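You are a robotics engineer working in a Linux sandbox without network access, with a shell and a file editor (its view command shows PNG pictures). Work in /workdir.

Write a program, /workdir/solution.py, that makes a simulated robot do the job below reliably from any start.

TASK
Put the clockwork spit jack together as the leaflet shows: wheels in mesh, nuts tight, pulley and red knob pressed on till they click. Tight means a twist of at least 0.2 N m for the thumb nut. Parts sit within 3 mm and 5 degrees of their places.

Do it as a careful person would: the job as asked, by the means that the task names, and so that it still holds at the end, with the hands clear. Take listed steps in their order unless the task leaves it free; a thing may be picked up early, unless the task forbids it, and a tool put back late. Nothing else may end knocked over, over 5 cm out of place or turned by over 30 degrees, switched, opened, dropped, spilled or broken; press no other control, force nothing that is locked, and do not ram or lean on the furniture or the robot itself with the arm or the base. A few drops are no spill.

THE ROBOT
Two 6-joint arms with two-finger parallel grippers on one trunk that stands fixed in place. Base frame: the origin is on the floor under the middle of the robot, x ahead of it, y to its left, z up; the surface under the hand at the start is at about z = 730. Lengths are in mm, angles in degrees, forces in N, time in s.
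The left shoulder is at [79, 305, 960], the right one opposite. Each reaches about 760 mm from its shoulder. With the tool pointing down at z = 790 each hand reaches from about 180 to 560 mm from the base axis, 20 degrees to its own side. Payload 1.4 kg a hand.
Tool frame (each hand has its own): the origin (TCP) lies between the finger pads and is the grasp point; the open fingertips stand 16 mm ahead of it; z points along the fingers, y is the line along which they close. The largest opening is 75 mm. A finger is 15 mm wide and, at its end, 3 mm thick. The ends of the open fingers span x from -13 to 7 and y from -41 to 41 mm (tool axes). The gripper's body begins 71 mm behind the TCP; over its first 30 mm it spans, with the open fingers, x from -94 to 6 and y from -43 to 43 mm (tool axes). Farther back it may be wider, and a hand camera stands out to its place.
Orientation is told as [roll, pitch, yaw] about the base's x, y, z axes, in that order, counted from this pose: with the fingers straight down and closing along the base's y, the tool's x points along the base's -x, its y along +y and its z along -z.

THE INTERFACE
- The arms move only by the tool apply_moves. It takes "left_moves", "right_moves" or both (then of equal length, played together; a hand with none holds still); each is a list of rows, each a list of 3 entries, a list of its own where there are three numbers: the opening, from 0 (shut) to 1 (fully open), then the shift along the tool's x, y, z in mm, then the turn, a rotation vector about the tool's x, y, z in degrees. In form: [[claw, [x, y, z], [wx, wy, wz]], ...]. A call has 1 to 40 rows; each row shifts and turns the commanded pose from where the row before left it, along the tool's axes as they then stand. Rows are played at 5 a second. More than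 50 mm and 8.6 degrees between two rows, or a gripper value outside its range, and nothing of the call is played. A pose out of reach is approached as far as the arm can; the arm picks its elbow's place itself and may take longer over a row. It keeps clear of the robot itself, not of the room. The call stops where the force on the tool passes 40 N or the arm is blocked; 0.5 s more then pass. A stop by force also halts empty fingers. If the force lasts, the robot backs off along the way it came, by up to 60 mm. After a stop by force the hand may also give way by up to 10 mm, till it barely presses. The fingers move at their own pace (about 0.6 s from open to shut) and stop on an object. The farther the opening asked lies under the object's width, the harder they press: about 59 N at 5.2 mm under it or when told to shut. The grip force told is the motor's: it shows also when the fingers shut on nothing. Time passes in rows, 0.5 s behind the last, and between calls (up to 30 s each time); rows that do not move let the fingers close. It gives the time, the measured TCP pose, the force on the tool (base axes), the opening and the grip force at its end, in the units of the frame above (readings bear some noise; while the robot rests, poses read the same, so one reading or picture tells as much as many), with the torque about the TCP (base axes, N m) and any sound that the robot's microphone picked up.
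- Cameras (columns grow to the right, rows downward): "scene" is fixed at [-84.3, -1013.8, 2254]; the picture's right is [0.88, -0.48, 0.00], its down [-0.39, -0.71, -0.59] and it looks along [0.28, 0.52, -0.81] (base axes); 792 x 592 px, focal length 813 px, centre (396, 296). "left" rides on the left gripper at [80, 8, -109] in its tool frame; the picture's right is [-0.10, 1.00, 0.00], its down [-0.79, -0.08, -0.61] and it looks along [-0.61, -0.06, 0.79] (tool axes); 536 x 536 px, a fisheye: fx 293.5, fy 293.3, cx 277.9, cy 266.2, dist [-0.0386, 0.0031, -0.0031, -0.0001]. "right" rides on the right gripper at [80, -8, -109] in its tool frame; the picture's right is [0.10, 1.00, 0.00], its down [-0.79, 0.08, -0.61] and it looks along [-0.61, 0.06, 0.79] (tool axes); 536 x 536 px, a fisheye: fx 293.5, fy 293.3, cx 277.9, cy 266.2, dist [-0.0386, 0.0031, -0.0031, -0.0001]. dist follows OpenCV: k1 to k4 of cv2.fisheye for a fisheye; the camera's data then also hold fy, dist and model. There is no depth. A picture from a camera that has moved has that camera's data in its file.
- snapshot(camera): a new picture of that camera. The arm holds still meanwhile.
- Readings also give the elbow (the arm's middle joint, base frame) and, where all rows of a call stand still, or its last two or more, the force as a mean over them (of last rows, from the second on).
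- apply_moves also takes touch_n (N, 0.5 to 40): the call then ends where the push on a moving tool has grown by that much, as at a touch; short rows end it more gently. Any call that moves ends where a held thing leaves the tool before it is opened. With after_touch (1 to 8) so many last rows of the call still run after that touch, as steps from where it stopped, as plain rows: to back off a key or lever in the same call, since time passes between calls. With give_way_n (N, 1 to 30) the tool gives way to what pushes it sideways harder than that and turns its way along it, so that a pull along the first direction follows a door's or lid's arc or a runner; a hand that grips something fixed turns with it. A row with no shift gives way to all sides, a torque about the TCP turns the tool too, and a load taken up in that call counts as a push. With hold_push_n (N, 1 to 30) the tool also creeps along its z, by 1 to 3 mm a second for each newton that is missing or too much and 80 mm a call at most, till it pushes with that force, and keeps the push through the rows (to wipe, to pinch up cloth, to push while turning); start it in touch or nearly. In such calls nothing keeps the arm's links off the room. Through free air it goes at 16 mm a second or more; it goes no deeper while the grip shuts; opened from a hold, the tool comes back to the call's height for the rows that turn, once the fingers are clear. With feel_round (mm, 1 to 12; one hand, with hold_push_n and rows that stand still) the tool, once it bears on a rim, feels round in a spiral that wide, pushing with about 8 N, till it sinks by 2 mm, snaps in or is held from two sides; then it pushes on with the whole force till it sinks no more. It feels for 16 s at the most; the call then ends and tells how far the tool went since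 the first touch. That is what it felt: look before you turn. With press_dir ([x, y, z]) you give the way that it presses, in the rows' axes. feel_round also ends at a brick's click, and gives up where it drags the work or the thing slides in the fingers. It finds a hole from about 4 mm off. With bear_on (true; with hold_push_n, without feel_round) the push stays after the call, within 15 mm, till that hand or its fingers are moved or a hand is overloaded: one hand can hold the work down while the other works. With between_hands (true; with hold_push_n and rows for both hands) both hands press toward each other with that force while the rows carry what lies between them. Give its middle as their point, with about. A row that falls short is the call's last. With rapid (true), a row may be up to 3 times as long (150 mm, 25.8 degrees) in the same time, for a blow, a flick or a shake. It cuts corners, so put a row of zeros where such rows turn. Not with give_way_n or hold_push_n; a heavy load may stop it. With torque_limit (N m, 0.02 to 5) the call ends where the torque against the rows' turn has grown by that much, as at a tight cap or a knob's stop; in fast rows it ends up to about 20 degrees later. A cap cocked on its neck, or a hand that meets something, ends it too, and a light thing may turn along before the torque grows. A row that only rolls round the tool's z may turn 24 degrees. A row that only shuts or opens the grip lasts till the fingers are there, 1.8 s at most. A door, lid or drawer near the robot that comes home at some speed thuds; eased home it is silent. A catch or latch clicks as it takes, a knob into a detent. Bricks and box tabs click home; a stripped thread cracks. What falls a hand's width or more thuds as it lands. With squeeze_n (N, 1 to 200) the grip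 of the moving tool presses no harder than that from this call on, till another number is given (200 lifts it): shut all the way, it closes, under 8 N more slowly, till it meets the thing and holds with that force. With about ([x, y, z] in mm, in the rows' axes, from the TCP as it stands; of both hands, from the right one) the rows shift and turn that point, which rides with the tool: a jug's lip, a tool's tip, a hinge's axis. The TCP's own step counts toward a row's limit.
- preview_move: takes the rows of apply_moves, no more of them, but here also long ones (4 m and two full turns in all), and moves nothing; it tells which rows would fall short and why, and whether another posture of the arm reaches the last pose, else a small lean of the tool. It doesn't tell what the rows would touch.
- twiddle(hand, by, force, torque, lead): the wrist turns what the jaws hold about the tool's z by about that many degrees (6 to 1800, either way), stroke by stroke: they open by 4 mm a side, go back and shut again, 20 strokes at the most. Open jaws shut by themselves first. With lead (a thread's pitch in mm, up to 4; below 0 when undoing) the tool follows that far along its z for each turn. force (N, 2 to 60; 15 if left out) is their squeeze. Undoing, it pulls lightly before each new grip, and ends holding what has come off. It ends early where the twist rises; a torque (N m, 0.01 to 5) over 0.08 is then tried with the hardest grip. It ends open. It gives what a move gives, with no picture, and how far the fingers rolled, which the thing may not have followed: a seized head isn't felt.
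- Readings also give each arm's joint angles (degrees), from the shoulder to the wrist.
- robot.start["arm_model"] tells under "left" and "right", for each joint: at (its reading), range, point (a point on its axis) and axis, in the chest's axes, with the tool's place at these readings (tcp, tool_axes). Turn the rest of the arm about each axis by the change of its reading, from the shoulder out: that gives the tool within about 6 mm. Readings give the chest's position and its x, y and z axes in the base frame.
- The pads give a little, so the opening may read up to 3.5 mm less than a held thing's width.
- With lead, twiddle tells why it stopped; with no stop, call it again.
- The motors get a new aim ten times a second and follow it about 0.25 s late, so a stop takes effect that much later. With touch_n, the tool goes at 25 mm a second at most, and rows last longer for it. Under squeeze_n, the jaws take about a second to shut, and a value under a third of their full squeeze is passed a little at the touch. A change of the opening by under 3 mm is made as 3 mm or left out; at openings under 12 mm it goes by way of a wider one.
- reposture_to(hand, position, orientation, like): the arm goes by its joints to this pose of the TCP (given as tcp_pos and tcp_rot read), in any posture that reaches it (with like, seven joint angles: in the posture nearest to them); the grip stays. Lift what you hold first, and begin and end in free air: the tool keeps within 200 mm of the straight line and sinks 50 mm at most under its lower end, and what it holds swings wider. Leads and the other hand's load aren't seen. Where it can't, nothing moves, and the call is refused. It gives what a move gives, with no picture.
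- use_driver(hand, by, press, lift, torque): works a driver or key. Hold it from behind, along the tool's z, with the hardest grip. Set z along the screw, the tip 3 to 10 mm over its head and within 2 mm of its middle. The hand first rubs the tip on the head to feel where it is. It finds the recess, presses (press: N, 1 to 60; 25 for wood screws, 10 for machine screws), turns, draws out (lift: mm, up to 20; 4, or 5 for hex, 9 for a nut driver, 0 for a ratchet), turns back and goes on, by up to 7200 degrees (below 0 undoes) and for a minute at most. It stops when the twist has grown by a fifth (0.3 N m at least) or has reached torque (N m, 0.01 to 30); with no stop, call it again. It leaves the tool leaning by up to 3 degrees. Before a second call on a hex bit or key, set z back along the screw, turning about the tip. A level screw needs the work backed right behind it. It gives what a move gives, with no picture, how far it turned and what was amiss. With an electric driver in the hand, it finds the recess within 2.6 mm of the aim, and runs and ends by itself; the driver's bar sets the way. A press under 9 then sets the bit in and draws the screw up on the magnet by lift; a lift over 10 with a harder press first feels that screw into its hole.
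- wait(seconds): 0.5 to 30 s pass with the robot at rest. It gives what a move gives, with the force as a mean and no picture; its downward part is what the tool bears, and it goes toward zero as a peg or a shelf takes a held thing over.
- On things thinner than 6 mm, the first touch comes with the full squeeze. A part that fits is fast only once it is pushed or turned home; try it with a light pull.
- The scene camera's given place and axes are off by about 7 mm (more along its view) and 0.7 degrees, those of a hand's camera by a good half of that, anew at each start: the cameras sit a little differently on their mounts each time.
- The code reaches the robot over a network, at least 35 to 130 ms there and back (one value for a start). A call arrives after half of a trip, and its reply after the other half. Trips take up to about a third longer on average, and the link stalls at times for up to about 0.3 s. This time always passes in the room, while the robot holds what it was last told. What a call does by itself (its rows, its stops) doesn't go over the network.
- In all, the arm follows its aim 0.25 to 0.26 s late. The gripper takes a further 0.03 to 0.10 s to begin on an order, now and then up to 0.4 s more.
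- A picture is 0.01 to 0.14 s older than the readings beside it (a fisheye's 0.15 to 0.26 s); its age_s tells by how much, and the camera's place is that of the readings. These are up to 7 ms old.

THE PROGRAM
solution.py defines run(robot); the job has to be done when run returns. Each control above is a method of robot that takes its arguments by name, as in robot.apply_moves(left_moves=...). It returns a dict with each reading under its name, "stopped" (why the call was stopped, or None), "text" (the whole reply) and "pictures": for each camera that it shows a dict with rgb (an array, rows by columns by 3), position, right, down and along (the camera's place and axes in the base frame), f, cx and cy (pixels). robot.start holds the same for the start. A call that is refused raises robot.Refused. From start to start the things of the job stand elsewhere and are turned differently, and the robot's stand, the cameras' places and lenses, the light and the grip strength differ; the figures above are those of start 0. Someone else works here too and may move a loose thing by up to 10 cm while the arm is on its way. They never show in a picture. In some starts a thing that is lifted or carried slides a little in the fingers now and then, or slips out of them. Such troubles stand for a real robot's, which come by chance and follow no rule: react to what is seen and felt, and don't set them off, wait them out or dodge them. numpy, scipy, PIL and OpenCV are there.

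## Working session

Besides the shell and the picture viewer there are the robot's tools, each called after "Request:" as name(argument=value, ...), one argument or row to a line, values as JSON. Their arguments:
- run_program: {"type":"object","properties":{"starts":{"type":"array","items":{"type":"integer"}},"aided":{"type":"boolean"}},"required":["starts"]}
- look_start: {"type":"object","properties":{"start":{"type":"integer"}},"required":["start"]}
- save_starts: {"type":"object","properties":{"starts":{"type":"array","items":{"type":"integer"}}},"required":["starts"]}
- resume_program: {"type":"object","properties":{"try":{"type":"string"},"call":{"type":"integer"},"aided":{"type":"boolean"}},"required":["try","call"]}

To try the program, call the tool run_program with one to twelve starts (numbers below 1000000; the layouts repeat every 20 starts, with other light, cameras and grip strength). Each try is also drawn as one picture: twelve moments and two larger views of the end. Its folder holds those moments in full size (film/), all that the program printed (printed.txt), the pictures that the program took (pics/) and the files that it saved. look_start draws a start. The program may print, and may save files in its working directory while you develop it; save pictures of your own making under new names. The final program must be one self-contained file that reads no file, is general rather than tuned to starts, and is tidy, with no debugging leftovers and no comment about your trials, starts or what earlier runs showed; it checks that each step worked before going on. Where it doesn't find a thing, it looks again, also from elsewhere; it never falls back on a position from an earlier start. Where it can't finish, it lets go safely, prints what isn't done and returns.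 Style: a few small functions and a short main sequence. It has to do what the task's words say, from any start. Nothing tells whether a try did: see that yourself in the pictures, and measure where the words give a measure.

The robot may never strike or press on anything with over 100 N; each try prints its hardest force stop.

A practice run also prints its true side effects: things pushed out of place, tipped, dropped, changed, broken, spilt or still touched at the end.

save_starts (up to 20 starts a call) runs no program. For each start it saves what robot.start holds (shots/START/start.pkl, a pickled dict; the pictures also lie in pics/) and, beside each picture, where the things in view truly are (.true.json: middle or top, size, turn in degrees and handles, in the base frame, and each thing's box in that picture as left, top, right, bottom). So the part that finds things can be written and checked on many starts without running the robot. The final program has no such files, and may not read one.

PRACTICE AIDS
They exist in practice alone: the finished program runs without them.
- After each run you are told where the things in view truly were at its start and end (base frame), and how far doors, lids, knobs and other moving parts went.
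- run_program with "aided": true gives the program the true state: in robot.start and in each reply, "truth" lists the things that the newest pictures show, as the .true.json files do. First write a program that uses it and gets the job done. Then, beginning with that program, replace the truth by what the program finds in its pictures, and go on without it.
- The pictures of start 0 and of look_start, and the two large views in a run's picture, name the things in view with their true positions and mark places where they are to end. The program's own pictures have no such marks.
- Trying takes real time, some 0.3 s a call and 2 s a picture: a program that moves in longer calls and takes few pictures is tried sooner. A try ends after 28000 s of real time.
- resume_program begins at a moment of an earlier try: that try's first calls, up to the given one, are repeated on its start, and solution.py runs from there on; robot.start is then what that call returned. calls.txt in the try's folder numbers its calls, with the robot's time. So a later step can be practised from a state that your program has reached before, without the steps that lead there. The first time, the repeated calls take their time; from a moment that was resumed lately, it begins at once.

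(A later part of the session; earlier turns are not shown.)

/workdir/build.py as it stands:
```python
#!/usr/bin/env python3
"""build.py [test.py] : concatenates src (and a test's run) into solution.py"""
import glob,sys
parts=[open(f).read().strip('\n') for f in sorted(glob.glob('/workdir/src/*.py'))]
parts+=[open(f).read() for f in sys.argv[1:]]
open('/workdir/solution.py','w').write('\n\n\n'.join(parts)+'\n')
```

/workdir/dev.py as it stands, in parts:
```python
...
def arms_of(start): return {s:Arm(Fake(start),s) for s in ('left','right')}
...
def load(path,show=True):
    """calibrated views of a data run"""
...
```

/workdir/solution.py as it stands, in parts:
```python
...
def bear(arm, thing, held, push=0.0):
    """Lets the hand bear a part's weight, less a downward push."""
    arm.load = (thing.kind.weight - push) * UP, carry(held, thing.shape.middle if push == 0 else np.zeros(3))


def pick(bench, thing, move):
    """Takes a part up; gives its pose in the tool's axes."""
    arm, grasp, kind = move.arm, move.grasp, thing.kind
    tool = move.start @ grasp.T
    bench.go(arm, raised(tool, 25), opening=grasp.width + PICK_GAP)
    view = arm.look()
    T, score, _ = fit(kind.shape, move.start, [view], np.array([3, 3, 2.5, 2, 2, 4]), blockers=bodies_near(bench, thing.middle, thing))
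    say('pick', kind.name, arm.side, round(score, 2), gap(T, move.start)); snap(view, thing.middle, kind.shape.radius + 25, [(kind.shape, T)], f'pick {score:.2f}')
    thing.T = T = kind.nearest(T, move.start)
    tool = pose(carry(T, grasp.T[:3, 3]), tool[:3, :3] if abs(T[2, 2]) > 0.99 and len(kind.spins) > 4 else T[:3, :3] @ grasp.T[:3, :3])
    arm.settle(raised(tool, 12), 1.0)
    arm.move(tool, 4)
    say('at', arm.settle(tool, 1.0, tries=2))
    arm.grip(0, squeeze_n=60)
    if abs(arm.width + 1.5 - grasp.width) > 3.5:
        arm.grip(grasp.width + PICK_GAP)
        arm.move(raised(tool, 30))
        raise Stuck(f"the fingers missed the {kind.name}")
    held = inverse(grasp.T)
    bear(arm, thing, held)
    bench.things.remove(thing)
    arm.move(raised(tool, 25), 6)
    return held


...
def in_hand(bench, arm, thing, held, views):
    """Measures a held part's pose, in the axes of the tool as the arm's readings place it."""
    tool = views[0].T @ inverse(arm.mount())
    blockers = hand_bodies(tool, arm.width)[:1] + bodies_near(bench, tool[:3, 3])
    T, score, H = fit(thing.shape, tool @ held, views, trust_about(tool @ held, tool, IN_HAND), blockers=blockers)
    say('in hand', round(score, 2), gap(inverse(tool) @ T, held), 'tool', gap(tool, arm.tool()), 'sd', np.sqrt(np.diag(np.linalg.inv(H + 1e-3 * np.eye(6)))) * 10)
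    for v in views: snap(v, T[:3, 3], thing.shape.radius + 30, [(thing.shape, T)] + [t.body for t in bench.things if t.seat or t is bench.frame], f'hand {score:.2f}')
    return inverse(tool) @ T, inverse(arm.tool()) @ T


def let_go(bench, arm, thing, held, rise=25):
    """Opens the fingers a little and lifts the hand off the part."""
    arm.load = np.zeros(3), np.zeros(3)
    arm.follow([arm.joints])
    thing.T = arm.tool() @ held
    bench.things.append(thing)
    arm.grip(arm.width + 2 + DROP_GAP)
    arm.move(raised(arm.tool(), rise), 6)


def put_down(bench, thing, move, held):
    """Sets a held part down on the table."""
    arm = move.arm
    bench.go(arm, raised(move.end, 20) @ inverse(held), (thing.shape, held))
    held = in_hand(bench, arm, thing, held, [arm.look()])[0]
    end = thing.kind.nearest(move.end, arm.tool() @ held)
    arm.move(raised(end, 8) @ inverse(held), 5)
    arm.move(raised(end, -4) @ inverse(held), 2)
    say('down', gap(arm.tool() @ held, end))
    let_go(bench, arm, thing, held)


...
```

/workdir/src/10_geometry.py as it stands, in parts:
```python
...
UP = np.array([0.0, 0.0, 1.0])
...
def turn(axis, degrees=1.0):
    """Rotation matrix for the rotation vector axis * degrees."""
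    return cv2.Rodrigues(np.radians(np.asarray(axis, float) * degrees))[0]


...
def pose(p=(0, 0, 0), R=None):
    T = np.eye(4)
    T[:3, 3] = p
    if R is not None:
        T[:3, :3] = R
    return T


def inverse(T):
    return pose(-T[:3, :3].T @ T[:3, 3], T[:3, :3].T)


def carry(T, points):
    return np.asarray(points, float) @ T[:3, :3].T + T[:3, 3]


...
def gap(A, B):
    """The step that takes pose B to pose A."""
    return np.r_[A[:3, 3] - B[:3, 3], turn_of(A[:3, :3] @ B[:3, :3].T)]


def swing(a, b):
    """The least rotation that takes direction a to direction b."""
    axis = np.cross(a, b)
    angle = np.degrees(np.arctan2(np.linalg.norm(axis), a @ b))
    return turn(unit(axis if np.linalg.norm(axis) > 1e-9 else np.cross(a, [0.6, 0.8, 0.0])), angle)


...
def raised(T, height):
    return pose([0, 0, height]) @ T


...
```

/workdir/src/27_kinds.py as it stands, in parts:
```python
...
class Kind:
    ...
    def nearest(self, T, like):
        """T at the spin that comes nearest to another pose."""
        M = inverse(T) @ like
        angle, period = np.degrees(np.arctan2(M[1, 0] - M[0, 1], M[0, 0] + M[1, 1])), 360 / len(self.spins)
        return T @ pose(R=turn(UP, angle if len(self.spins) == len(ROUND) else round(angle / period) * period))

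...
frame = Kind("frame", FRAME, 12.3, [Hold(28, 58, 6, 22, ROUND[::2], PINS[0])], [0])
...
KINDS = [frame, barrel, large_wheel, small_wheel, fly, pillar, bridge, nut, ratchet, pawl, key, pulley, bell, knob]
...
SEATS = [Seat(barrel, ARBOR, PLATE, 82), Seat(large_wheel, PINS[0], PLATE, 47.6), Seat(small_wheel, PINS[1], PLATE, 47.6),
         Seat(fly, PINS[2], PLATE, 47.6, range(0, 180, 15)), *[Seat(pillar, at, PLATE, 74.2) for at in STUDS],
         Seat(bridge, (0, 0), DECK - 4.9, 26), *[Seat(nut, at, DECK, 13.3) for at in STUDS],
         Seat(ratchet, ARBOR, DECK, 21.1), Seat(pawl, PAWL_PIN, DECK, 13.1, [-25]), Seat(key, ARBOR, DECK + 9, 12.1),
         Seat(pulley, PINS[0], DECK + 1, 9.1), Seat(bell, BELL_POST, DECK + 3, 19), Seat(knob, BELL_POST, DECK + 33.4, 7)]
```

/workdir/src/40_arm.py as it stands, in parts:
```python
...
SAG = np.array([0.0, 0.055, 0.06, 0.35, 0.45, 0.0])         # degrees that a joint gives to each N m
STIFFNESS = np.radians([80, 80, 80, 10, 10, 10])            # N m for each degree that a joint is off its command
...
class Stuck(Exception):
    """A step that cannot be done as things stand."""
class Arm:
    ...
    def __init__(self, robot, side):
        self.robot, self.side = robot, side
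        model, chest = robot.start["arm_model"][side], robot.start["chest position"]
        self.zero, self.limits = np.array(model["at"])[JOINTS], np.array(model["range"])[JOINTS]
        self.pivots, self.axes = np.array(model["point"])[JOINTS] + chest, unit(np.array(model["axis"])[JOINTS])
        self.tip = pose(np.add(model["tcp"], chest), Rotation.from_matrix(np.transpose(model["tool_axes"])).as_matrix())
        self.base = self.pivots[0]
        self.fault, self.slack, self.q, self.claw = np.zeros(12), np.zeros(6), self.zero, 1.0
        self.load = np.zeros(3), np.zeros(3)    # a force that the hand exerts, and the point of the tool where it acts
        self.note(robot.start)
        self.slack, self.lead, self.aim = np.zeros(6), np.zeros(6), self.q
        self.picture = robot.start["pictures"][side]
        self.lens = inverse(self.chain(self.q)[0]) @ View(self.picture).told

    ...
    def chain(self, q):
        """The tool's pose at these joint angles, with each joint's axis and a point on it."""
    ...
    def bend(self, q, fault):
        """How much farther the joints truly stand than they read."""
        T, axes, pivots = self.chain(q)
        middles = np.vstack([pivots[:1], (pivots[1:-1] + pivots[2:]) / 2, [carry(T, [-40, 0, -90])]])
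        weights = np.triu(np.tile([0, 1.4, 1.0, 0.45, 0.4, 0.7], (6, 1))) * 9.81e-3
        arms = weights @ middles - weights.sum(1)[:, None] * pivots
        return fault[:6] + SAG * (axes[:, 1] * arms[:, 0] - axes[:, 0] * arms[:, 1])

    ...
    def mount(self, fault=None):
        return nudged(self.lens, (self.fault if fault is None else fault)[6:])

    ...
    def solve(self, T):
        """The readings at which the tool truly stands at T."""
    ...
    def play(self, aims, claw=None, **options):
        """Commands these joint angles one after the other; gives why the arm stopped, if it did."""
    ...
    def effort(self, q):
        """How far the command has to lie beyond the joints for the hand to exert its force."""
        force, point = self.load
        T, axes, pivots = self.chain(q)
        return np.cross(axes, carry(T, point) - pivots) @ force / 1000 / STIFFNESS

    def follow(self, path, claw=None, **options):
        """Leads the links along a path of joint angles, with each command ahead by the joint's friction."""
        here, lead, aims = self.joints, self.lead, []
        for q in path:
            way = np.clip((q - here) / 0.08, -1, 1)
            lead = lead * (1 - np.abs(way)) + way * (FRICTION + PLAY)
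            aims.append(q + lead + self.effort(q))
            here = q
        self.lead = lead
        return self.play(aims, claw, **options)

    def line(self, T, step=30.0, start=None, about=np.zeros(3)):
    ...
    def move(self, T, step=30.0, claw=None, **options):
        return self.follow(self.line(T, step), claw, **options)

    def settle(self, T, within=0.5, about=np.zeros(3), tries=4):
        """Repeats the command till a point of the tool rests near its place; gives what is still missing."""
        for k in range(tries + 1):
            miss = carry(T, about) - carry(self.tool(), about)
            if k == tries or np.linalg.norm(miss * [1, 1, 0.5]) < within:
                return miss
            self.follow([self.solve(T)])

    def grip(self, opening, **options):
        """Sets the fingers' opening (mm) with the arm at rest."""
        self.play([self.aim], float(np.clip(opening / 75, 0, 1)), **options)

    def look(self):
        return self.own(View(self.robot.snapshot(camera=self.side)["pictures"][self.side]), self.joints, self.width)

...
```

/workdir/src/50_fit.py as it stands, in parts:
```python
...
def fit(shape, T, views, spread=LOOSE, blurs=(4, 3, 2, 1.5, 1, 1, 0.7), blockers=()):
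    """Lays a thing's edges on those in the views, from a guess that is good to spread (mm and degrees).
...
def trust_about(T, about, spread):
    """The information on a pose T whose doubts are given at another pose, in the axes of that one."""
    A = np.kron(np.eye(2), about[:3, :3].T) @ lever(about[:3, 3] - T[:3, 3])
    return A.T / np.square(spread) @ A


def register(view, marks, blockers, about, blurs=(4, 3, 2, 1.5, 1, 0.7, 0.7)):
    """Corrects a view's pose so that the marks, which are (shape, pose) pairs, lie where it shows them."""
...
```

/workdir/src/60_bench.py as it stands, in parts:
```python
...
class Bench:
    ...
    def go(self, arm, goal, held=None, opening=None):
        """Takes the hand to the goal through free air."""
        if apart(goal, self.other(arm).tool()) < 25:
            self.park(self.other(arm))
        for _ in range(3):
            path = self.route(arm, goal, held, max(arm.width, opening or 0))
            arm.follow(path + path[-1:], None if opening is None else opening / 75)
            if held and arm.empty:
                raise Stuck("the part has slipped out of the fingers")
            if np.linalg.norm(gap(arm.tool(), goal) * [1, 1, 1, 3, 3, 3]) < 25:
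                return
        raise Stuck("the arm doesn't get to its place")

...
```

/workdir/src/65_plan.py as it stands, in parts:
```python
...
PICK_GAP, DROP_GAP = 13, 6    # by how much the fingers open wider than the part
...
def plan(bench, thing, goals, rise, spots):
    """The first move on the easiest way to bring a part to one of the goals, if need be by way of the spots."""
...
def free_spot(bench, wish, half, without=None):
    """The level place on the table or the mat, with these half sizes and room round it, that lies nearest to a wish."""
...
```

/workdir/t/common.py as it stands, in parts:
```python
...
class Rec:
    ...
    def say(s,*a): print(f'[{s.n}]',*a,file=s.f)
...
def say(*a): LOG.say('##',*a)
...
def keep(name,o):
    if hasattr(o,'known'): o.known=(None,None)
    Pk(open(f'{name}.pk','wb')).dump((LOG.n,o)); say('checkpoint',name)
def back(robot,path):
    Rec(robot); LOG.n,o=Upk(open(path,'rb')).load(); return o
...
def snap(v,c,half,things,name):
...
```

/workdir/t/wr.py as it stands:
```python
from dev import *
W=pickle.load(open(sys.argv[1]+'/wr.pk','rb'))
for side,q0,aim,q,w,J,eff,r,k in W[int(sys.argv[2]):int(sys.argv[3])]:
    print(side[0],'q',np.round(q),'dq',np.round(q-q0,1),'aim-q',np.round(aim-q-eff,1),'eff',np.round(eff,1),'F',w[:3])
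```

View /workdir/start0/pics/000_scene.png

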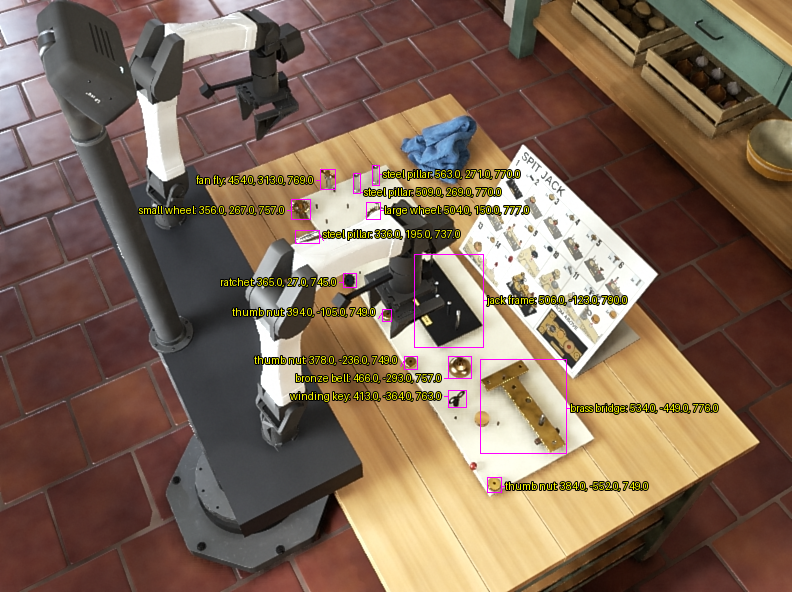

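```bash
cd /workdir && PYTHONPATH=$PYTHONPATH:. python3 t/wr.py runs/013_start13 44 58; grep -n -E "^ *10[3-8]" runs/013_start13/calls.txt | cut -c1-300; grep -E "^\[(7[0-9]|8[0-5])\]" runs/013_start13/log.txt | cut -c1-170; ls runs/013_start13/film
```

```text
r q [ 53.  15. 125.  -5.  80.  -7.] dq [ 0.1 -0.   0.1 -0.5  0.2 -0.3] aim-q [ 0.4 -1.   0.5 -0.2  0.4 -0.4] eff [ 0.  -0.6 -0.5 -1.6 -0.2  0. ] F [ 1.   0.2 -3.1]
r q [ 53.  16. 126.  -7.  80.  -7.] dq [ 0.1  0.9  0.8 -2.4 -0.1  0. ] aim-q [ 0.2  1.6  1.  -0.9  0.5 -0.4] eff [ 0.  -0.6 -0.5 -1.6 -0.2  0. ] F [-2.1 -4.1  5.2]
r q [ 53.  19. 128. -11.  80.  -7.] dq [-0.4  3.   1.5 -4.2 -0.  -0. ] aim-q [-0.3  0.4  0.5  0.4  0.5 -0.2] eff [ 0.  -0.6 -0.5 -1.6 -0.2  0. ] F [-2.8 -0.9  0.2]
r q [ 52.  27. 130. -23.  79.  -7.] dq [ -0.3   8.2   2.4 -12.   -1.1   0.4] aim-q [-0.2  0.6  0.9  1.4  1.7 -0.5] eff [ 0.  -0.6 -0.4 -1.7 -0.2  0. ] F [ 0.6  1.6 -0.3]
r q [ 53.  30. 131. -27.  79.  -7.] dq [ 0.5  3.6  0.6 -4.2  0.4 -0.2] aim-q [ 0.2  0.5  0.9  1.5  1.3 -0.6] eff [ 0.  -0.6 -0.4 -1.7 -0.2  0. ] F [-0.3  0.2  0.7]
r q [ 53.  30. 131. -27.  79.  -7.] dq [ 0.   0.1 -0.  -0.   0.   0. ] aim-q [ 0.2  0.9  0.5 -0.4  0.4 -0.5] eff [0. 0. 0. 0. 0. 0.] F [-1.7 -4.   5.9]
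r q [ 53.  31. 131. -27.  79.  -7.] dq [ 0.   0.4 -0.   0.   0.  -0. ] aim-q [ 0.2  0.5  0.5 -0.4  0.4 -0.4] eff [0. 0. 0. 0. 0. 0.] F [ 0.7 -1.   1.6]
r q [ 53.  23. 129. -19.  79.  -7.] dq [-0.  -7.7 -1.3  8.7  0.2  0. ] aim-q [ 0.2 -1.  -0.6  0.8  0.2 -0.5] eff [0. 0. 0. 0. 0. 0.] F [ 0.1 -0.7 -1.4]
l q [-33.   7. 109.  53.  86. -15.] dq [-56.5  44.5 -36.1  19.8  25.8  18.3] aim-q [-0.2  0.6 -0.9  0.7  0.2  0.4] eff [0. 0. 0. 0. 0. 0.] F [-0.6 -1.4 -1.1]
l q [ 8. 37. 93. 38. 88. -3.] dq [ 40.6  30.3 -16.4 -14.9   2.2  11.8] aim-q [ 0.2  0.7  0.4 -0.2  0.1  0.5] eff [0. 0. 0. 0. 0. 0.] F [0.4 0.1 1.8]
l q [ 7. 38. 95. 35. 88. -3.] dq [-1.   1.   1.9 -3.  -0.4 -0.3] aim-q [-0.2  0.7  0.   0.2 -0.5 -0.4] eff [0. 0. 0. 0. 0. 0.] F [ 0.4 -1.1 -0.1]
l q [ 7. 38. 94. 36. 88. -3.] dq [ 0.6 -0.2 -0.1  1.  -0.   0.3] aim-q [ 0.4 -1.2 -0.7  0.2 -0.5  0.3] eff [0. 0. 0. 0. 0. 0.] F [ 1.4  1.2 -1.9]
l q [ 7. 38. 94. 36. 88. -3.] dq [ 0.3 -0.1 -0.  -0.6 -0.1 -0.4] aim-q [ 0.  -1.  -0.7 -0.2 -0.4 -0.3] eff [0. 0. 0. 0. 0. 0.] F [-0.2  0.9 -0.5]
l q [ 7. 38. 94. 36. 88. -3.] dq [-0.8 -0.1 -0.3  0.6 -0.1  0.3] aim-q [-0.3 -1.  -0.4  0.2 -0.3  0.4] eff [0. 0. 0. 0. 0. 0.] F [ 1.5 -0.2 -0.7]
103:103 255.6 s snapshot
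104:104 257.2 s apply_moves
105:105 259.4 s apply_moves
106:106 263.2 s apply_moves
107:107 265.4 s apply_moves
108:108 266.2 s apply_moves
[70] apply r 40  [539.7, 20.2, 833.8] F [-1.0, -0.7, 1.0] M [-0.07, 0.03, 0.04] w 29.2 0.1 
[71] apply r 9  [489.8, 142.1, 804.0] F [0.0, 0.2, 0.8] M [-0.02, 0.0, 0.03] w 29.2 0.1 
[72] ## pick spring barrel right 0.52 [-1.6  0.6  2.4  0.2  0.   0.1]
[73] apply r 1  [489.3, 141.0, 792.4] F [-2.2, -2.1, 1.4] M [0.04, 0.01, 0.02] w 29.2 0.0 
[74] apply r 1  [487.2, 140.2, 791.9] F [2.7, 2.0, -1.4] M [-0.06, 0.07, -0.01] w 29.2 0.2 
[75] apply r 1  [488.7, 142.1, 794.0] F [0.5, 1.4, -1.0] M [0.02, 0.04, -0.03] w 29.2 0.1 
[76] apply r 1  [489.0, 142.4, 795.8] F [1.4, 1.5, -1.4] M [0.02, 0.01, -0.05] w 29.2 0.0 
[77] apply r 3  [488.0, 143.2, 781.1] F [0.4, 0.6, 0.4] M [0.0, 0.01, 0.0] w 29.2 0.1 
[78] apply r 1  [491.0, 140.8, 781.7] F [0.9, 1.9, -0.3] M [0.01, -0.03, -0.04] w 29.2 0.1 
[79] apply r 1  [490.5, 137.8, 779.8] F [-0.1, 0.7, -0.6] M [0.02, 0.01, -0.02] w 29.2 0.1 
[79] ## at [1.6 1.7 6.1]
[80] apply r 1 {'squeeze_n': 60} [490.6, 137.8, 780.1] F [1.1, 2.0, -0.1] M [0.0, -0.01, 0.02] w 15.5 58.0 
[81] apply r 6  [490.7, 137.7, 803.4] F [-0.1, 1.2, -2.4] M [-0.01, 0.02, -0.03] w 15.5 58.3 
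[82] apply r 32  [299.4, 54.6, 873.8] F [1.9, 1.8, -2.2] M [-0.04, 0.03, -0.01] w 15.5 58.2 
[83] apply l 40  [243.5, 153.3, 951.5] F [1.3, 0.5, 1.1] M [0.0, 0.05, 0.01] w 75.1 0.1 
[85] ## reg 0.0 [ 0. -0.  0. -0.  0. -0.]
[85] ## reg 0.57 [-0.9 -0.6 -0.7 -0.1  0.1 -0.2]
[85] ## in hand 0.15 [-0.3  0.1 -2.6 -0.7 -0.9  0.2] tool [ 0.  0. -0. -0.  0. -0.] sd [ 2.6  5.   1.7  4.9  4.  58.1]
[85] ## miss [ 1.   2.8 -5.7 -1.  -0.7  0. ]
00_119s.png
01_126s.png
02_144s.png
03_156s.png
04_172s.png
05_198s.png
06_217s.png
07_245s.png
08_259s.png
09_278s.png
10_309s.png
11_309s.png
```

View /workdir/runs/013_start13/film.png

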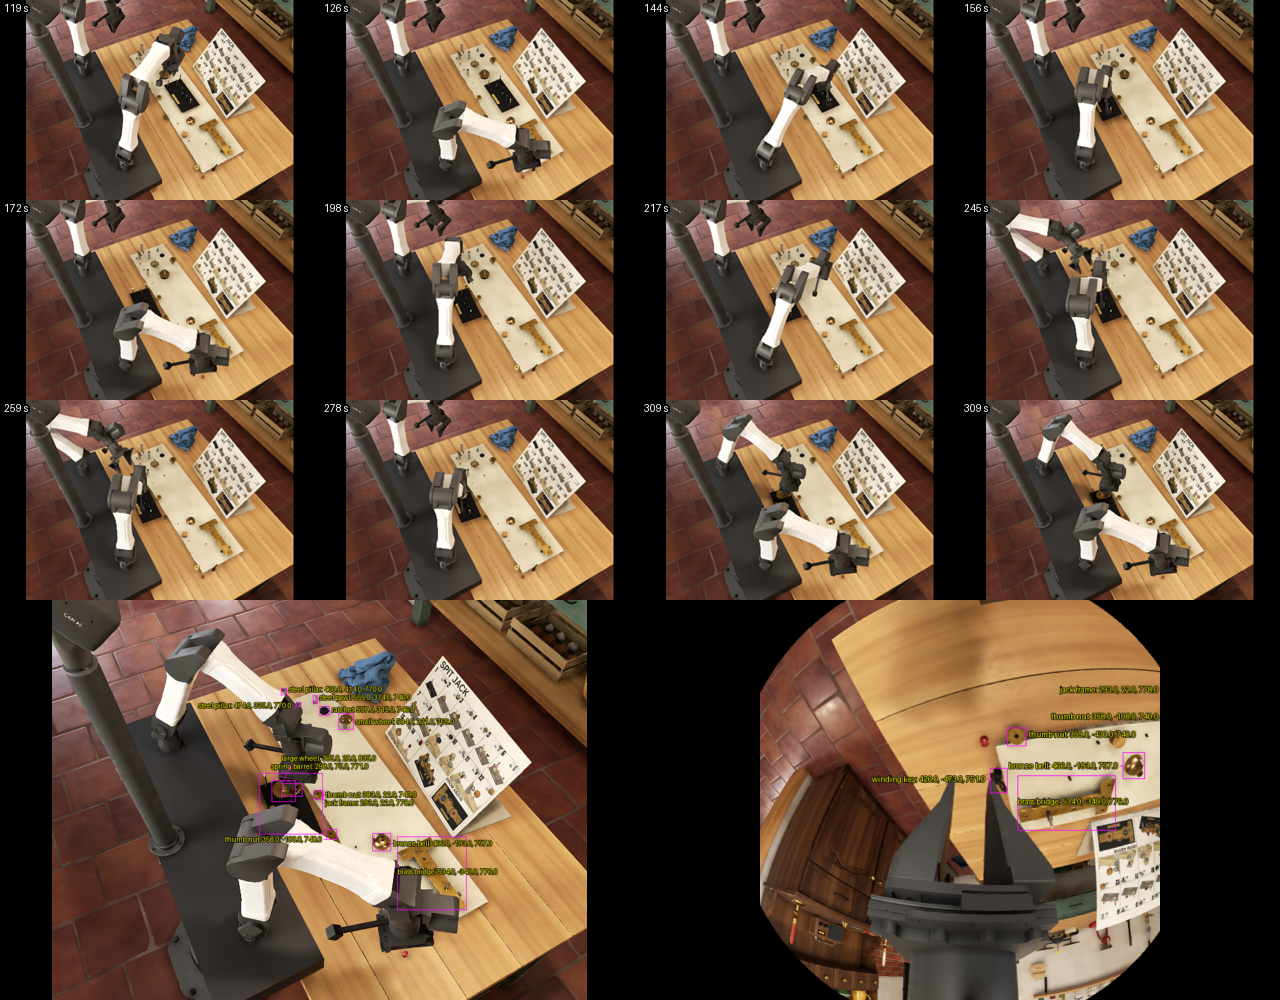

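```bash
cd /workdir && cat > _t.py <<'E'
from dev import *
st=pickle.load(open('shots/13/start.pkl','rb')); A=arms_of(st)
for side in A:
    W=[w for r in ('011_start13','013_start13','012_start13') if os.path.exists(f'runs/{r}/wr.pk') for w in pickle.load(open(f'runs/{r}/wr.pk','rb')) if w[0]==side and not w[7]]
    a=A[side]; X=[];Y=[];D=[];Gv=[];E=[]
    for _,q0,aim,q,w,J,eff,r,k in W:
        T,axes,piv=a.chain(q); tau=np.cross(axes,T[:3,3]-piv)@w[:3]/1000+axes@w[3:]
        X.append(aim-q); Y.append(-tau/STIFFNESS); D.append(q-q0); Gv.append(a.bend(q,np.zeros(12))/np.maximum(SAG,1e-9)); E.append(eff)
    X,Y,D,Gv,E=map(np.array,(X,Y,D,Gv,E)); print(side,len(X))
    for j in range(6):
        M=np.c_[Y[:,j],np.ones(len(X)),Gv[:,j]]; c=np.linalg.lstsq(M,X[:,j],rcond=None)[0]; 
        ok=(np.abs(D[:,j])>1); M2=np.c_[np.sign(D[ok,j]),np.ones(ok.sum()),Gv[ok,j]]; y=(X-E)[ok,j]; c2=np.linalg.lstsq(M2,y,rcond=None)[0]
        print(j,'wrench',c,'res',(X[:,j]-M@c).std().round(2),'of',X[:,j].std().round(2),'| lag',ok.sum(),c2,'res',(y-M2@c2).std().round(2))
E
python3 _t.py
```

```text
left 64
0 wrench [0.78 0.   0.  ] res 0.27 of 0.44 | lag 18 [ 0.28 -0.09  0.  ] res 0.27
1 wrench [ 0.91 -0.87  0.09] res 0.99 of 1.73 | lag 34 [ 0.18 -2.24  0.33] res 2.08
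2 wrench [ 0.87 -0.22 -0.03] res 0.72 of 1.18 | lag 35 [ 0.28 -8.81  1.59] res 1.09
3 wrench [ 0.06 -0.47  0.77] res 1.07 of 1.12 | lag 40 [ 0.64 -4.32  8.12] res 3.1
4 wrench [ 0.37  0.11 -1.18] res 0.58 of 0.65 | lag 19 [ 0.1   0.19 -2.11] res 0.72
5 wrench [0.8  0.02 0.  ] res 0.4 of 0.56 | lag 18 [ 0.52 -0.13  0.  ] res 0.42
right 60
0 wrench [0.51 0.01 0.  ] res 0.28 of 0.3 | lag 18 [ 0.3  -0.02  0.  ] res 0.11
1 wrench [ 1.04 -0.22 -0.02] res 0.76 of 1.24 | lag 31 [ 0.79  0.47 -0.07] res 0.38
2 wrench [ 0.99  0.76 -0.13] res 0.48 of 0.82 | lag 24 [ 0.46  0.05 -0.02] res 0.37
3 wrench [ 0.31  0.74 -1.33] res 1.22 of 1.45 | lag 32 [ 0.39 -0.2   0.4 ] res 0.64
4 wrench [ 0.23  0.04 -1.94] res 0.42 of 0.48 | lag 20 [0.22 0.1  0.33] res 0.45
5 wrench [ 0.57 -0.14  0.  ] res 0.32 of 0.36 | lag 18 [ 0.37 -0.15  0.  ] res 0.2
```

```bash
cd /workdir && cat > _t.py <<'E'
from dev import *
st=pickle.load(open('shots/13/start.pkl','rb')); A=arms_of(st)
for side in ['left']:
    W=[w for r in ('014_start13',) for w in pickle.load(open(f'runs/{r}/wr.pk','rb')) if w[0]==side and not w[7]]
    a=A[side]; X=[];Y=[];D=[]
    for _,q0,aim,q,w,J,eff,r,k in W:
        T,axes,piv=a.chain(q); tau=np.cross(axes,T[:3,3]-piv)@w[:3]/1000+axes@w[3:]
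        X.append(aim-q); Y.append(-tau/STIFFNESS); D.append(q-q0)
    X,Y,D=map(np.array,(X,Y,D)); print(side,len(X))
    for j in range(6):
        M=np.c_[Y,np.ones(len(X))]; c=np.linalg.lstsq(M,X[:,j],rcond=None)[0]; 
        ok=(np.abs(D[:,j])>.5); ok[:-60]=False; M2=np.c_[np.sign(D[ok,j]),np.ones(ok.sum())]; y=X[ok,j]; c2=np.linalg.lstsq(M2,y,rcond=None)[0]
        print(j,'wrench',c,'res',(X[:,j]-M@c).std().round(2),'of',X[:,j].std().round(2),'| lag',ok.sum(),c2,'res',(y-M2@c2).std().round(2))
    for j in (1,2,3):
        print(j); print(np.c_[D[-60:,j],X[-60:,j]][np.argsort(D[-60:,j])].T)
E
python3 _t.py
```

```text
left 223
0 wrench [ 0.71 -0.15  0.12 -0.01  0.13  0.12  0.  ] res 0.15 of 0.16 | lag 43 [ 0.23 -0.03] res 0.13
1 wrench [ 1.76 -0.48  3.91 -0.84  0.49  0.06  0.13] res 0.38 of 0.58 | lag 22 [0.77 0.12] res 0.22
2 wrench [-0.05  0.72 -0.2   0.15 -0.07  0.01 -0.16] res 0.32 of 0.4 | lag 23 [ 0.61 -0.22] res 0.34
3 wrench [ 0.22  4.6  -6.92  1.    0.05 -0.06 -0.11] res 0.26 of 0.28 | lag 45 [ 0.32 -0.07] res 0.21
4 wrench [ 2.85  0.85 -1.08  0.15  0.87  0.22  0.08] res 0.23 of 0.25 | lag 32 [0.36 0.07] res 0.14
5 wrench [-0.08  0.32 -0.68  0.12  0.11  0.6   0.08] res 0.22 of 0.24 | lag 28 [ 0.38 -0.02] res 0.16
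1
[[-2.5  -1.98 -1.83 -1.29 -1.28 -1.08 -0.89 -0.76 -0.65 -0.6  -0.58 -0.5  -0.36 -0.36 -0.32 -0.31 -0.29 -0.25 -0.2  -0.16 -0.16 -0.14 -0.07 -0.07 -0.06 -0.06 -0.03 -0.01 -0.01 -0.    0.    0.01
   0.02  0.03  0.04  0.04  0.07  0.08  0.08  0.08  0.08  0.1   0.1   0.13  0.16  0.16  0.18  0.34  0.44  0.54  0.67  0.72  0.87  0.91  1.13  1.48  1.59  1.61  2.34  2.99]
 [-0.97 -0.56 -1.02 -0.78 -0.39 -0.89 -0.59 -0.43 -0.53 -0.53 -0.56 -0.49 -0.74 -0.89 -0.82 -0.13 -1.   -0.65 -0.38 -0.2  -0.56 -0.84 -0.32  0.73 -0.12  0.41 -0.54  0.    0.26 -0.76 -0.56  0.11
  -0.28 -0.03 -0.71  0.22  0.13  0.45  0.37  0.38  0.05  0.66  0.57  0.63  0.77  1.1   0.99  0.75  0.92  1.06  0.94  0.95  1.33  0.78  0.42  1.02  1.06  0.91  0.6   0.7 ]]
2
[[-3.43 -2.14 -1.44 -1.42 -1.37 -0.95 -0.93 -0.93 -0.92 -0.88 -0.72 -0.57 -0.49 -0.45 -0.3  -0.26 -0.25 -0.24 -0.21 -0.21 -0.16 -0.13 -0.11 -0.11 -0.09 -0.09 -0.08 -0.06 -0.06 -0.06 -0.03 -0.02
   0.02  0.03  0.05  0.05  0.06  0.06  0.09  0.1   0.2   0.26  0.27  0.31  0.35  0.38  0.41  0.44  0.46  0.63  0.68  0.88  1.02  1.03  1.11  1.3   1.59  1.63  2.28  2.83]
 [-0.53 -0.29 -0.67 -0.41 -1.05 -0.84 -1.02 -0.88 -0.44 -1.05 -1.67 -1.16 -0.45 -0.63 -0.22 -1.07 -0.74 -0.89 -0.74 -0.89 -0.57 -0.57  0.07  0.72 -0.33  0.01 -0.81 -0.87 -1.33 -0.54 -0.91 -0.27
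  -0.02 -0.58 -0.74  0.13  0.08 -0.36 -0.49  0.31 -0.17 -0.04 -0.4  -0.81  0.25 -0.03  0.04  0.32 -0.08  0.58  0.01  0.64  0.22  0.8   0.75  0.47  0.02  0.34  0.46 -0.05]]
3
[[-4.17 -3.41 -2.29 -2.21 -2.18 -1.88 -1.86 -1.72 -1.71 -1.66 -1.61 -1.54 -1.43 -1.33 -1.3  -1.13 -1.1  -1.06 -1.   -0.68 -0.67 -0.6  -0.57 -0.56 -0.55 -0.16 -0.12 -0.09 -0.06  0.01  0.01  0.02
   0.08  0.1   0.11  0.14  0.15  0.23  0.39  0.46  0.59  0.75  0.82  0.86  0.86  1.06  1.43  1.5   1.5   1.53  1.97  2.06  2.09  2.1   2.19  2.3   2.57  3.24  3.65  4.04]
 [-0.71 -0.6   0.03 -0.27 -0.5  -0.64 -0.57 -0.52 -0.01 -0.51 -0.36 -0.23 -0.23 -0.36 -0.61 -0.57 -0.42 -0.11 -0.59 -0.21 -0.57 -0.31 -0.25 -0.34 -0.34 -0.63  0.16 -0.99 -0.26 -0.01 -0.01 -0.02
  -0.01 -0.14 -0.1   0.1  -0.04  0.18  0.17  0.05 -0.03  0.25  0.32  0.38  0.39  0.64  0.4  -0.23  0.01  0.    0.23  0.12  0.47  0.43  0.51 -0.13  0.33  0.14  0.45  0.28]]
```

```bash
cd /workdir && python3 - <<'E'
import re
s=open('src/40_arm.py').read()
s=s.replace("""        self.slack, self.lead, self.aim = np.zeros(6), np.zeros(6), self.q
""","""        self.slack, self.lead, self.bias, self.aim = np.zeros(6), np.zeros(6), np.zeros(6), self.q
""")
s=s.replace("""    def follow(self, path, claw=None, **options):
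        \"\"\"Leads the links along a path of joint angles, with each command ahead by the joint's friction.\"\"\"
""","""    def follow(self, path, claw=None, free=False, **options):
        \"\"\"Leads the links along a path of joint angles, each command ahead by the joint's friction; in free air it learns from the miss.\"\"\"
""")
s=s.replace("aims.append(q + lead + self.effort(q))","aims.append(q + lead + self.bias + self.effort(q))")
s=s.replace("""        self.lead = lead
        return self.play(aims, claw, **options)
""","""        self.lead, stopped = lead, self.play(aims, claw, **options)
        if free and not stopped:
            self.bias = np.clip(self.bias + 0.4 * (here - self.joints), -3, 3)
        return stopped
""")
s=s.replace("self.follow([self.solve(T)])","self.follow([self.solve(T)] * 2, free=True)")
open('src/40_arm.py','w').write(s)
s=open('src/60_bench.py').read()
s=s.replace("arm.follow(path + path[-1:], None if opening is None else opening / 75)","arm.follow(path + path[-1:], None if opening is None else opening / 75, free=True)")
open('src/60_bench.py','w').write(s)
E
cat > src/70_handle.py <<'E'
# ---------------------------------------------------------------- picking up and putting down

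IN_HAND = np.array([2.0, 0.5, 1.0, 0.7, 1.0, 1.0])    # doubts on a part's pose just after it was taken, in the tool's axes


def bodies_near(bench, point, without=None, reach=110):
    return [t.body for t in bench.things if t is not without and np.linalg.norm(t.middle - point) < reach + t.shape.radius]


def bear(arm, thing, held, push=0.0):
    """Lets the hand bear a part's weight, less a downward push."""
    arm.load = (thing.kind.weight - push) * UP, carry(held, thing.shape.middle if push == 0 else np.zeros(3))


def between_pads(held, grasp):
    """A part's pose in the tool's axes once the pads have squared it."""
    held = pose(R=swing(held[:3, :3] @ grasp.T[:3, 1], np.array([0, 1.0, 0]))) @ held
    return pose([0, -carry(held, grasp.T[:3, 3])[1], 0]) @ held


def pick(bench, thing, move):
    """Takes a part up; gives its pose in the tool's axes."""
    arm, grasp, kind = move.arm, move.grasp, thing.kind
    tool = move.start @ grasp.T
    bench.go(arm, raised(tool, 25), opening=grasp.width + PICK_GAP)
    view = arm.look()
    T, score, _ = fit(kind.shape, move.start, [view], np.array([4, 4, 0.8, 0.3, 0.3, 4]), blockers=bodies_near(bench, thing.middle, thing))
    say('pick', kind.name, arm.side, round(score, 2), gap(T, move.start)); snap(view, thing.middle, kind.shape.radius + 25, [(kind.shape, T)], f'pick {score:.2f}')
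    thing.T = T = kind.nearest(T, move.start)
    tool = T @ grasp.T
    arm.settle(raised(tool, 12), 1.5)
    arm.move(tool, 4)
    say('at', arm.settle(tool, 1.5, tries=3), arm.bias)
    arm.grip(0, squeeze_n=60)
    if abs(arm.width + 1.5 - grasp.width) > 3.5:
        arm.grip(grasp.width + PICK_GAP)
        arm.move(raised(tool, 30))
        raise Stuck(f"the fingers missed the {kind.name}")
    held = between_pads(inverse(arm.tool()) @ T, grasp)
    bear(arm, thing, held)
    bench.things.remove(thing)
    arm.move(raised(tool, 25), 6)
    return in_hand(bench, arm, thing, held, arm.look(), IN_HAND)[0]


def in_hand(bench, arm, thing, held, view, spread):
    """Measures a held part's pose in the tool's axes; also gives how well it fits."""
    tool = view.T @ inverse(arm.mount())
    T, score, H = fit(thing.shape, tool @ held, [view], trust_about(tool @ held, tool, spread))
    say('in hand', round(score, 2), gap(inverse(tool) @ T, held))
    snap(view, T[:3, 3], thing.shape.radius + 30, [(thing.shape, T)] + [t.body for t in bench.things if t.seat or t is bench.frame], f'hand {score:.2f}')
    return inverse(tool) @ T, score


def let_go(bench, arm, thing, held, rise=25):
    """Opens the fingers a little and lifts the hand off the part."""
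    arm.load = np.zeros(3), np.zeros(3)
    arm.follow([arm.joints])
    thing.T = arm.tool() @ held
    bench.things.append(thing)
    arm.grip(arm.width + 2 + DROP_GAP)
    arm.move(raised(arm.tool(), rise), 6)


def put_down(bench, thing, move, held):
    """Sets a held part down on the table."""
    arm = move.arm
    bench.go(arm, raised(move.end, 20) @ inverse(held), (thing.shape, held))
    held = in_hand(bench, arm, thing, held, arm.look(), 3 * IN_HAND)[0]
    end = thing.kind.nearest(move.end, arm.tool() @ held)
    arm.move(raised(end, 8) @ inverse(held), 5)
    arm.move(raised(end, -4) @ inverse(held), 2)
    say('down', gap(arm.tool() @ held, end))
    let_go(bench, arm, thing, held)


def find_seat(bench, arm, thing, held, goal):
    """Where a seat lies as this arm sees it, with the part in its hand."""
    view, tool = arm.look(), arm.tool()
    marks = [t.body for t in bench.things if t.kind is frame or t.seat and t.kind is bridge]
    others = [t.body for t in bench.things if t.seat and t.kind is not bridge]
    told = view.T
    score = register(view, marks, others + [(thing.shape, tool @ held)], goal[:3, 3])
    seen = told @ inverse(view.T) @ goal
    say('reg', round(score, 2), gap(seen, goal))
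    return in_hand(bench, arm, thing, held, view, IN_HAND / 2)[0], seen
E
cat > t/e4.py <<'E'
def goals_of(B,seat): return [B.frame.T@pose([*seat.at,seat.height],turn(UP,y)) for y in seat.yaws]
def spots_of(B,thing): return lambda:[free_spot(B,np.array([320,y]),np.array([50,50]),thing) for y in (270,-270)]
def run(robot):
    B=back(robot,'/workdir/runs/013_start13/frame.pk'); L,R=B.arms
    for a in B.arms: a.bias=np.zeros(6)
    for t in B.things: t.kind=[k for k in KINDS if k.name==t.kind.name][0]
    seat=SEATS[4]
    th=[t for t in B.things if t.kind is seat.kind and not t.seat][0]
    m=plan(B,th,goals_of(B,seat),seat.lead+9,spots_of(B,th)); a=m.arm
    held=pick(B,th,m); goal=m.end
    B.go(a,raised(goal,seat.lead+9)@inverse(held),(th.shape,held))
    held,goal=find_seat(B,a,th,held,goal); keep('hover',B); pickle.dump((held,goal),open('hg.pk','wb'))
    tip=raised(goal,seat.lead)
    def where(tag): say(tag,gap(a.tool()@held,tip),a.force,a.bias)
    for k,off in enumerate([(0,0),(3,0),(-3,0),(0,3),(0,-3),(4,4),(0,0),(0,0)]):
        for mode in ('own','feel'):
            T=pose([*off,0])@tip; bear(a,th,held)
            a.move(raised(T,6)@inverse(held),5); a.settle(raised(T,4)@inverse(held),1.0,held[:3,3]); where(f'{mode} {off} hover')
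            if mode=='own':
                a.move(raised(T,-6)@inverse(held),2); where('landed')
                if gap(a.tool()@held,tip)[2]>-3.5:
                    bear(a,th,held,1.5); t=np.linspace(0,1,40); r=2+5*t
                    a.follow([a.solve(pose([r_*np.cos(an),r_*np.sin(an),-6])@T@inverse(held)) for r_,an in zip(r,t*8*np.pi)]); where('spiral')
                    a.move(raised(T,-8)@inverse(held),2); where('centre')
            else:
                a.play([a.aim]*2,hold_push_n=6,feel_round=5,press_dir=(-UP@a.tool()[:3,:3]).tolist()); where('felt'); a.aim=a.q
            h=gap(a.tool()@held,tip)[2]
            if h<-3: a.move(raised(tip,8)@inverse(held),4)
    in_hand(B,a,th,held,a.look(),IN_HAND*3)
E
python3 build.py t/common.py t/e4.py
```

```text
(no output)
```

Request:
resume_program(
  try="013_start13",
  call=69,
  aided=true,
)

```text
start 13: the program ran to its end; ended at 526 s after 115 calls; force stops 0; side effects: spit jack pillar0 is still touched; picture: runs/015_start13/film.png
truly, at the start (base frame, mm): jack frame middle [506.0, -23.0, 790.0], turned -90.0 degrees; spring barrel middle [489.0, 155.0, 769.0], turned -90.0 degrees; large wheel middle [469.0, 247.0, 777.0], turned -90.0 degrees; small wheel middle [584.0, 221.0, 769.0], turned 133.0 degrees; fan fly middle [416.0, 355.0, 769.0], turned 105.0 degrees; steel pillar middle [401.0, 202.0, 770.0], turned 177.0 degrees; steel pillar middle [460.0, 414.0, 770.0], turned 67.0 degrees; steel pillar middle [474.0, 335.0, 770.0], turned -135.0 degrees; brass bridge middle [534.0, -349.0, 776.0], turned -90.0 degrees; ratchet middle [557.0, 315.0, 746.0], turned -61.0 degrees; steel pawl middle [555.0, 374.0, 746.0], turned 53.0 degrees; winding key middle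 [426.0, -473.0, 751.0], turned -156.0 degrees; bronze bell middle [466.0, -193.0, 757.0], turned -90.0 degrees; thumb nut middle [359.0, -430.0, 740.0], turned -80.0 degrees; thumb nut middle [358.0, -108.0, 740.0], turned 75.0 degrees; thumb nut middle [383.0, 22.0, 749.0], turned -4.0 degrees
truly, at the end (base frame, mm): jack frame middle [293.0, 17.0, 778.0], turned -95.0 degrees; spring barrel middle [489.0, 155.0, 769.0], turned -90.0 degrees; large wheel middle [469.0, 247.0, 777.0], turned -90.0 degrees; small wheel middle [584.0, 221.0, 769.0], turned 133.0 degrees; fan fly middle [416.0, 355.0, 769.0], turned 105.0 degrees; steel pillar middle [338.0, 104.0, 843.0], turned 161.0 degrees; steel pillar middle [460.0, 414.0, 770.0], turned 67.0 degrees; steel pillar middle [474.0, 335.0, 770.0], turned -135.0 degrees; brass bridge middle [534.0, -349.0, 776.0], turned -90.0 degrees; ratchet middle [557.0, 315.0, 746.0], turned -61.0 degrees; steel pawl middle [555.0, 374.0, 746.0], turned 53.0 degrees; winding key middle [426.0, -473.0, 751.0], turned -156.0 degrees; bronze bell middle [466.0, -193.0, 757.0], turned -90.0 degrees; thumb nut middle [359.0, -430.0, 740.0], turned -80.0 degrees; thumb nut middle [358.0, -108.0, 740.0], turned 75.0 degrees; thumb nut middle [383.0, 22.0, 749.0], turned -4.0 degrees
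```

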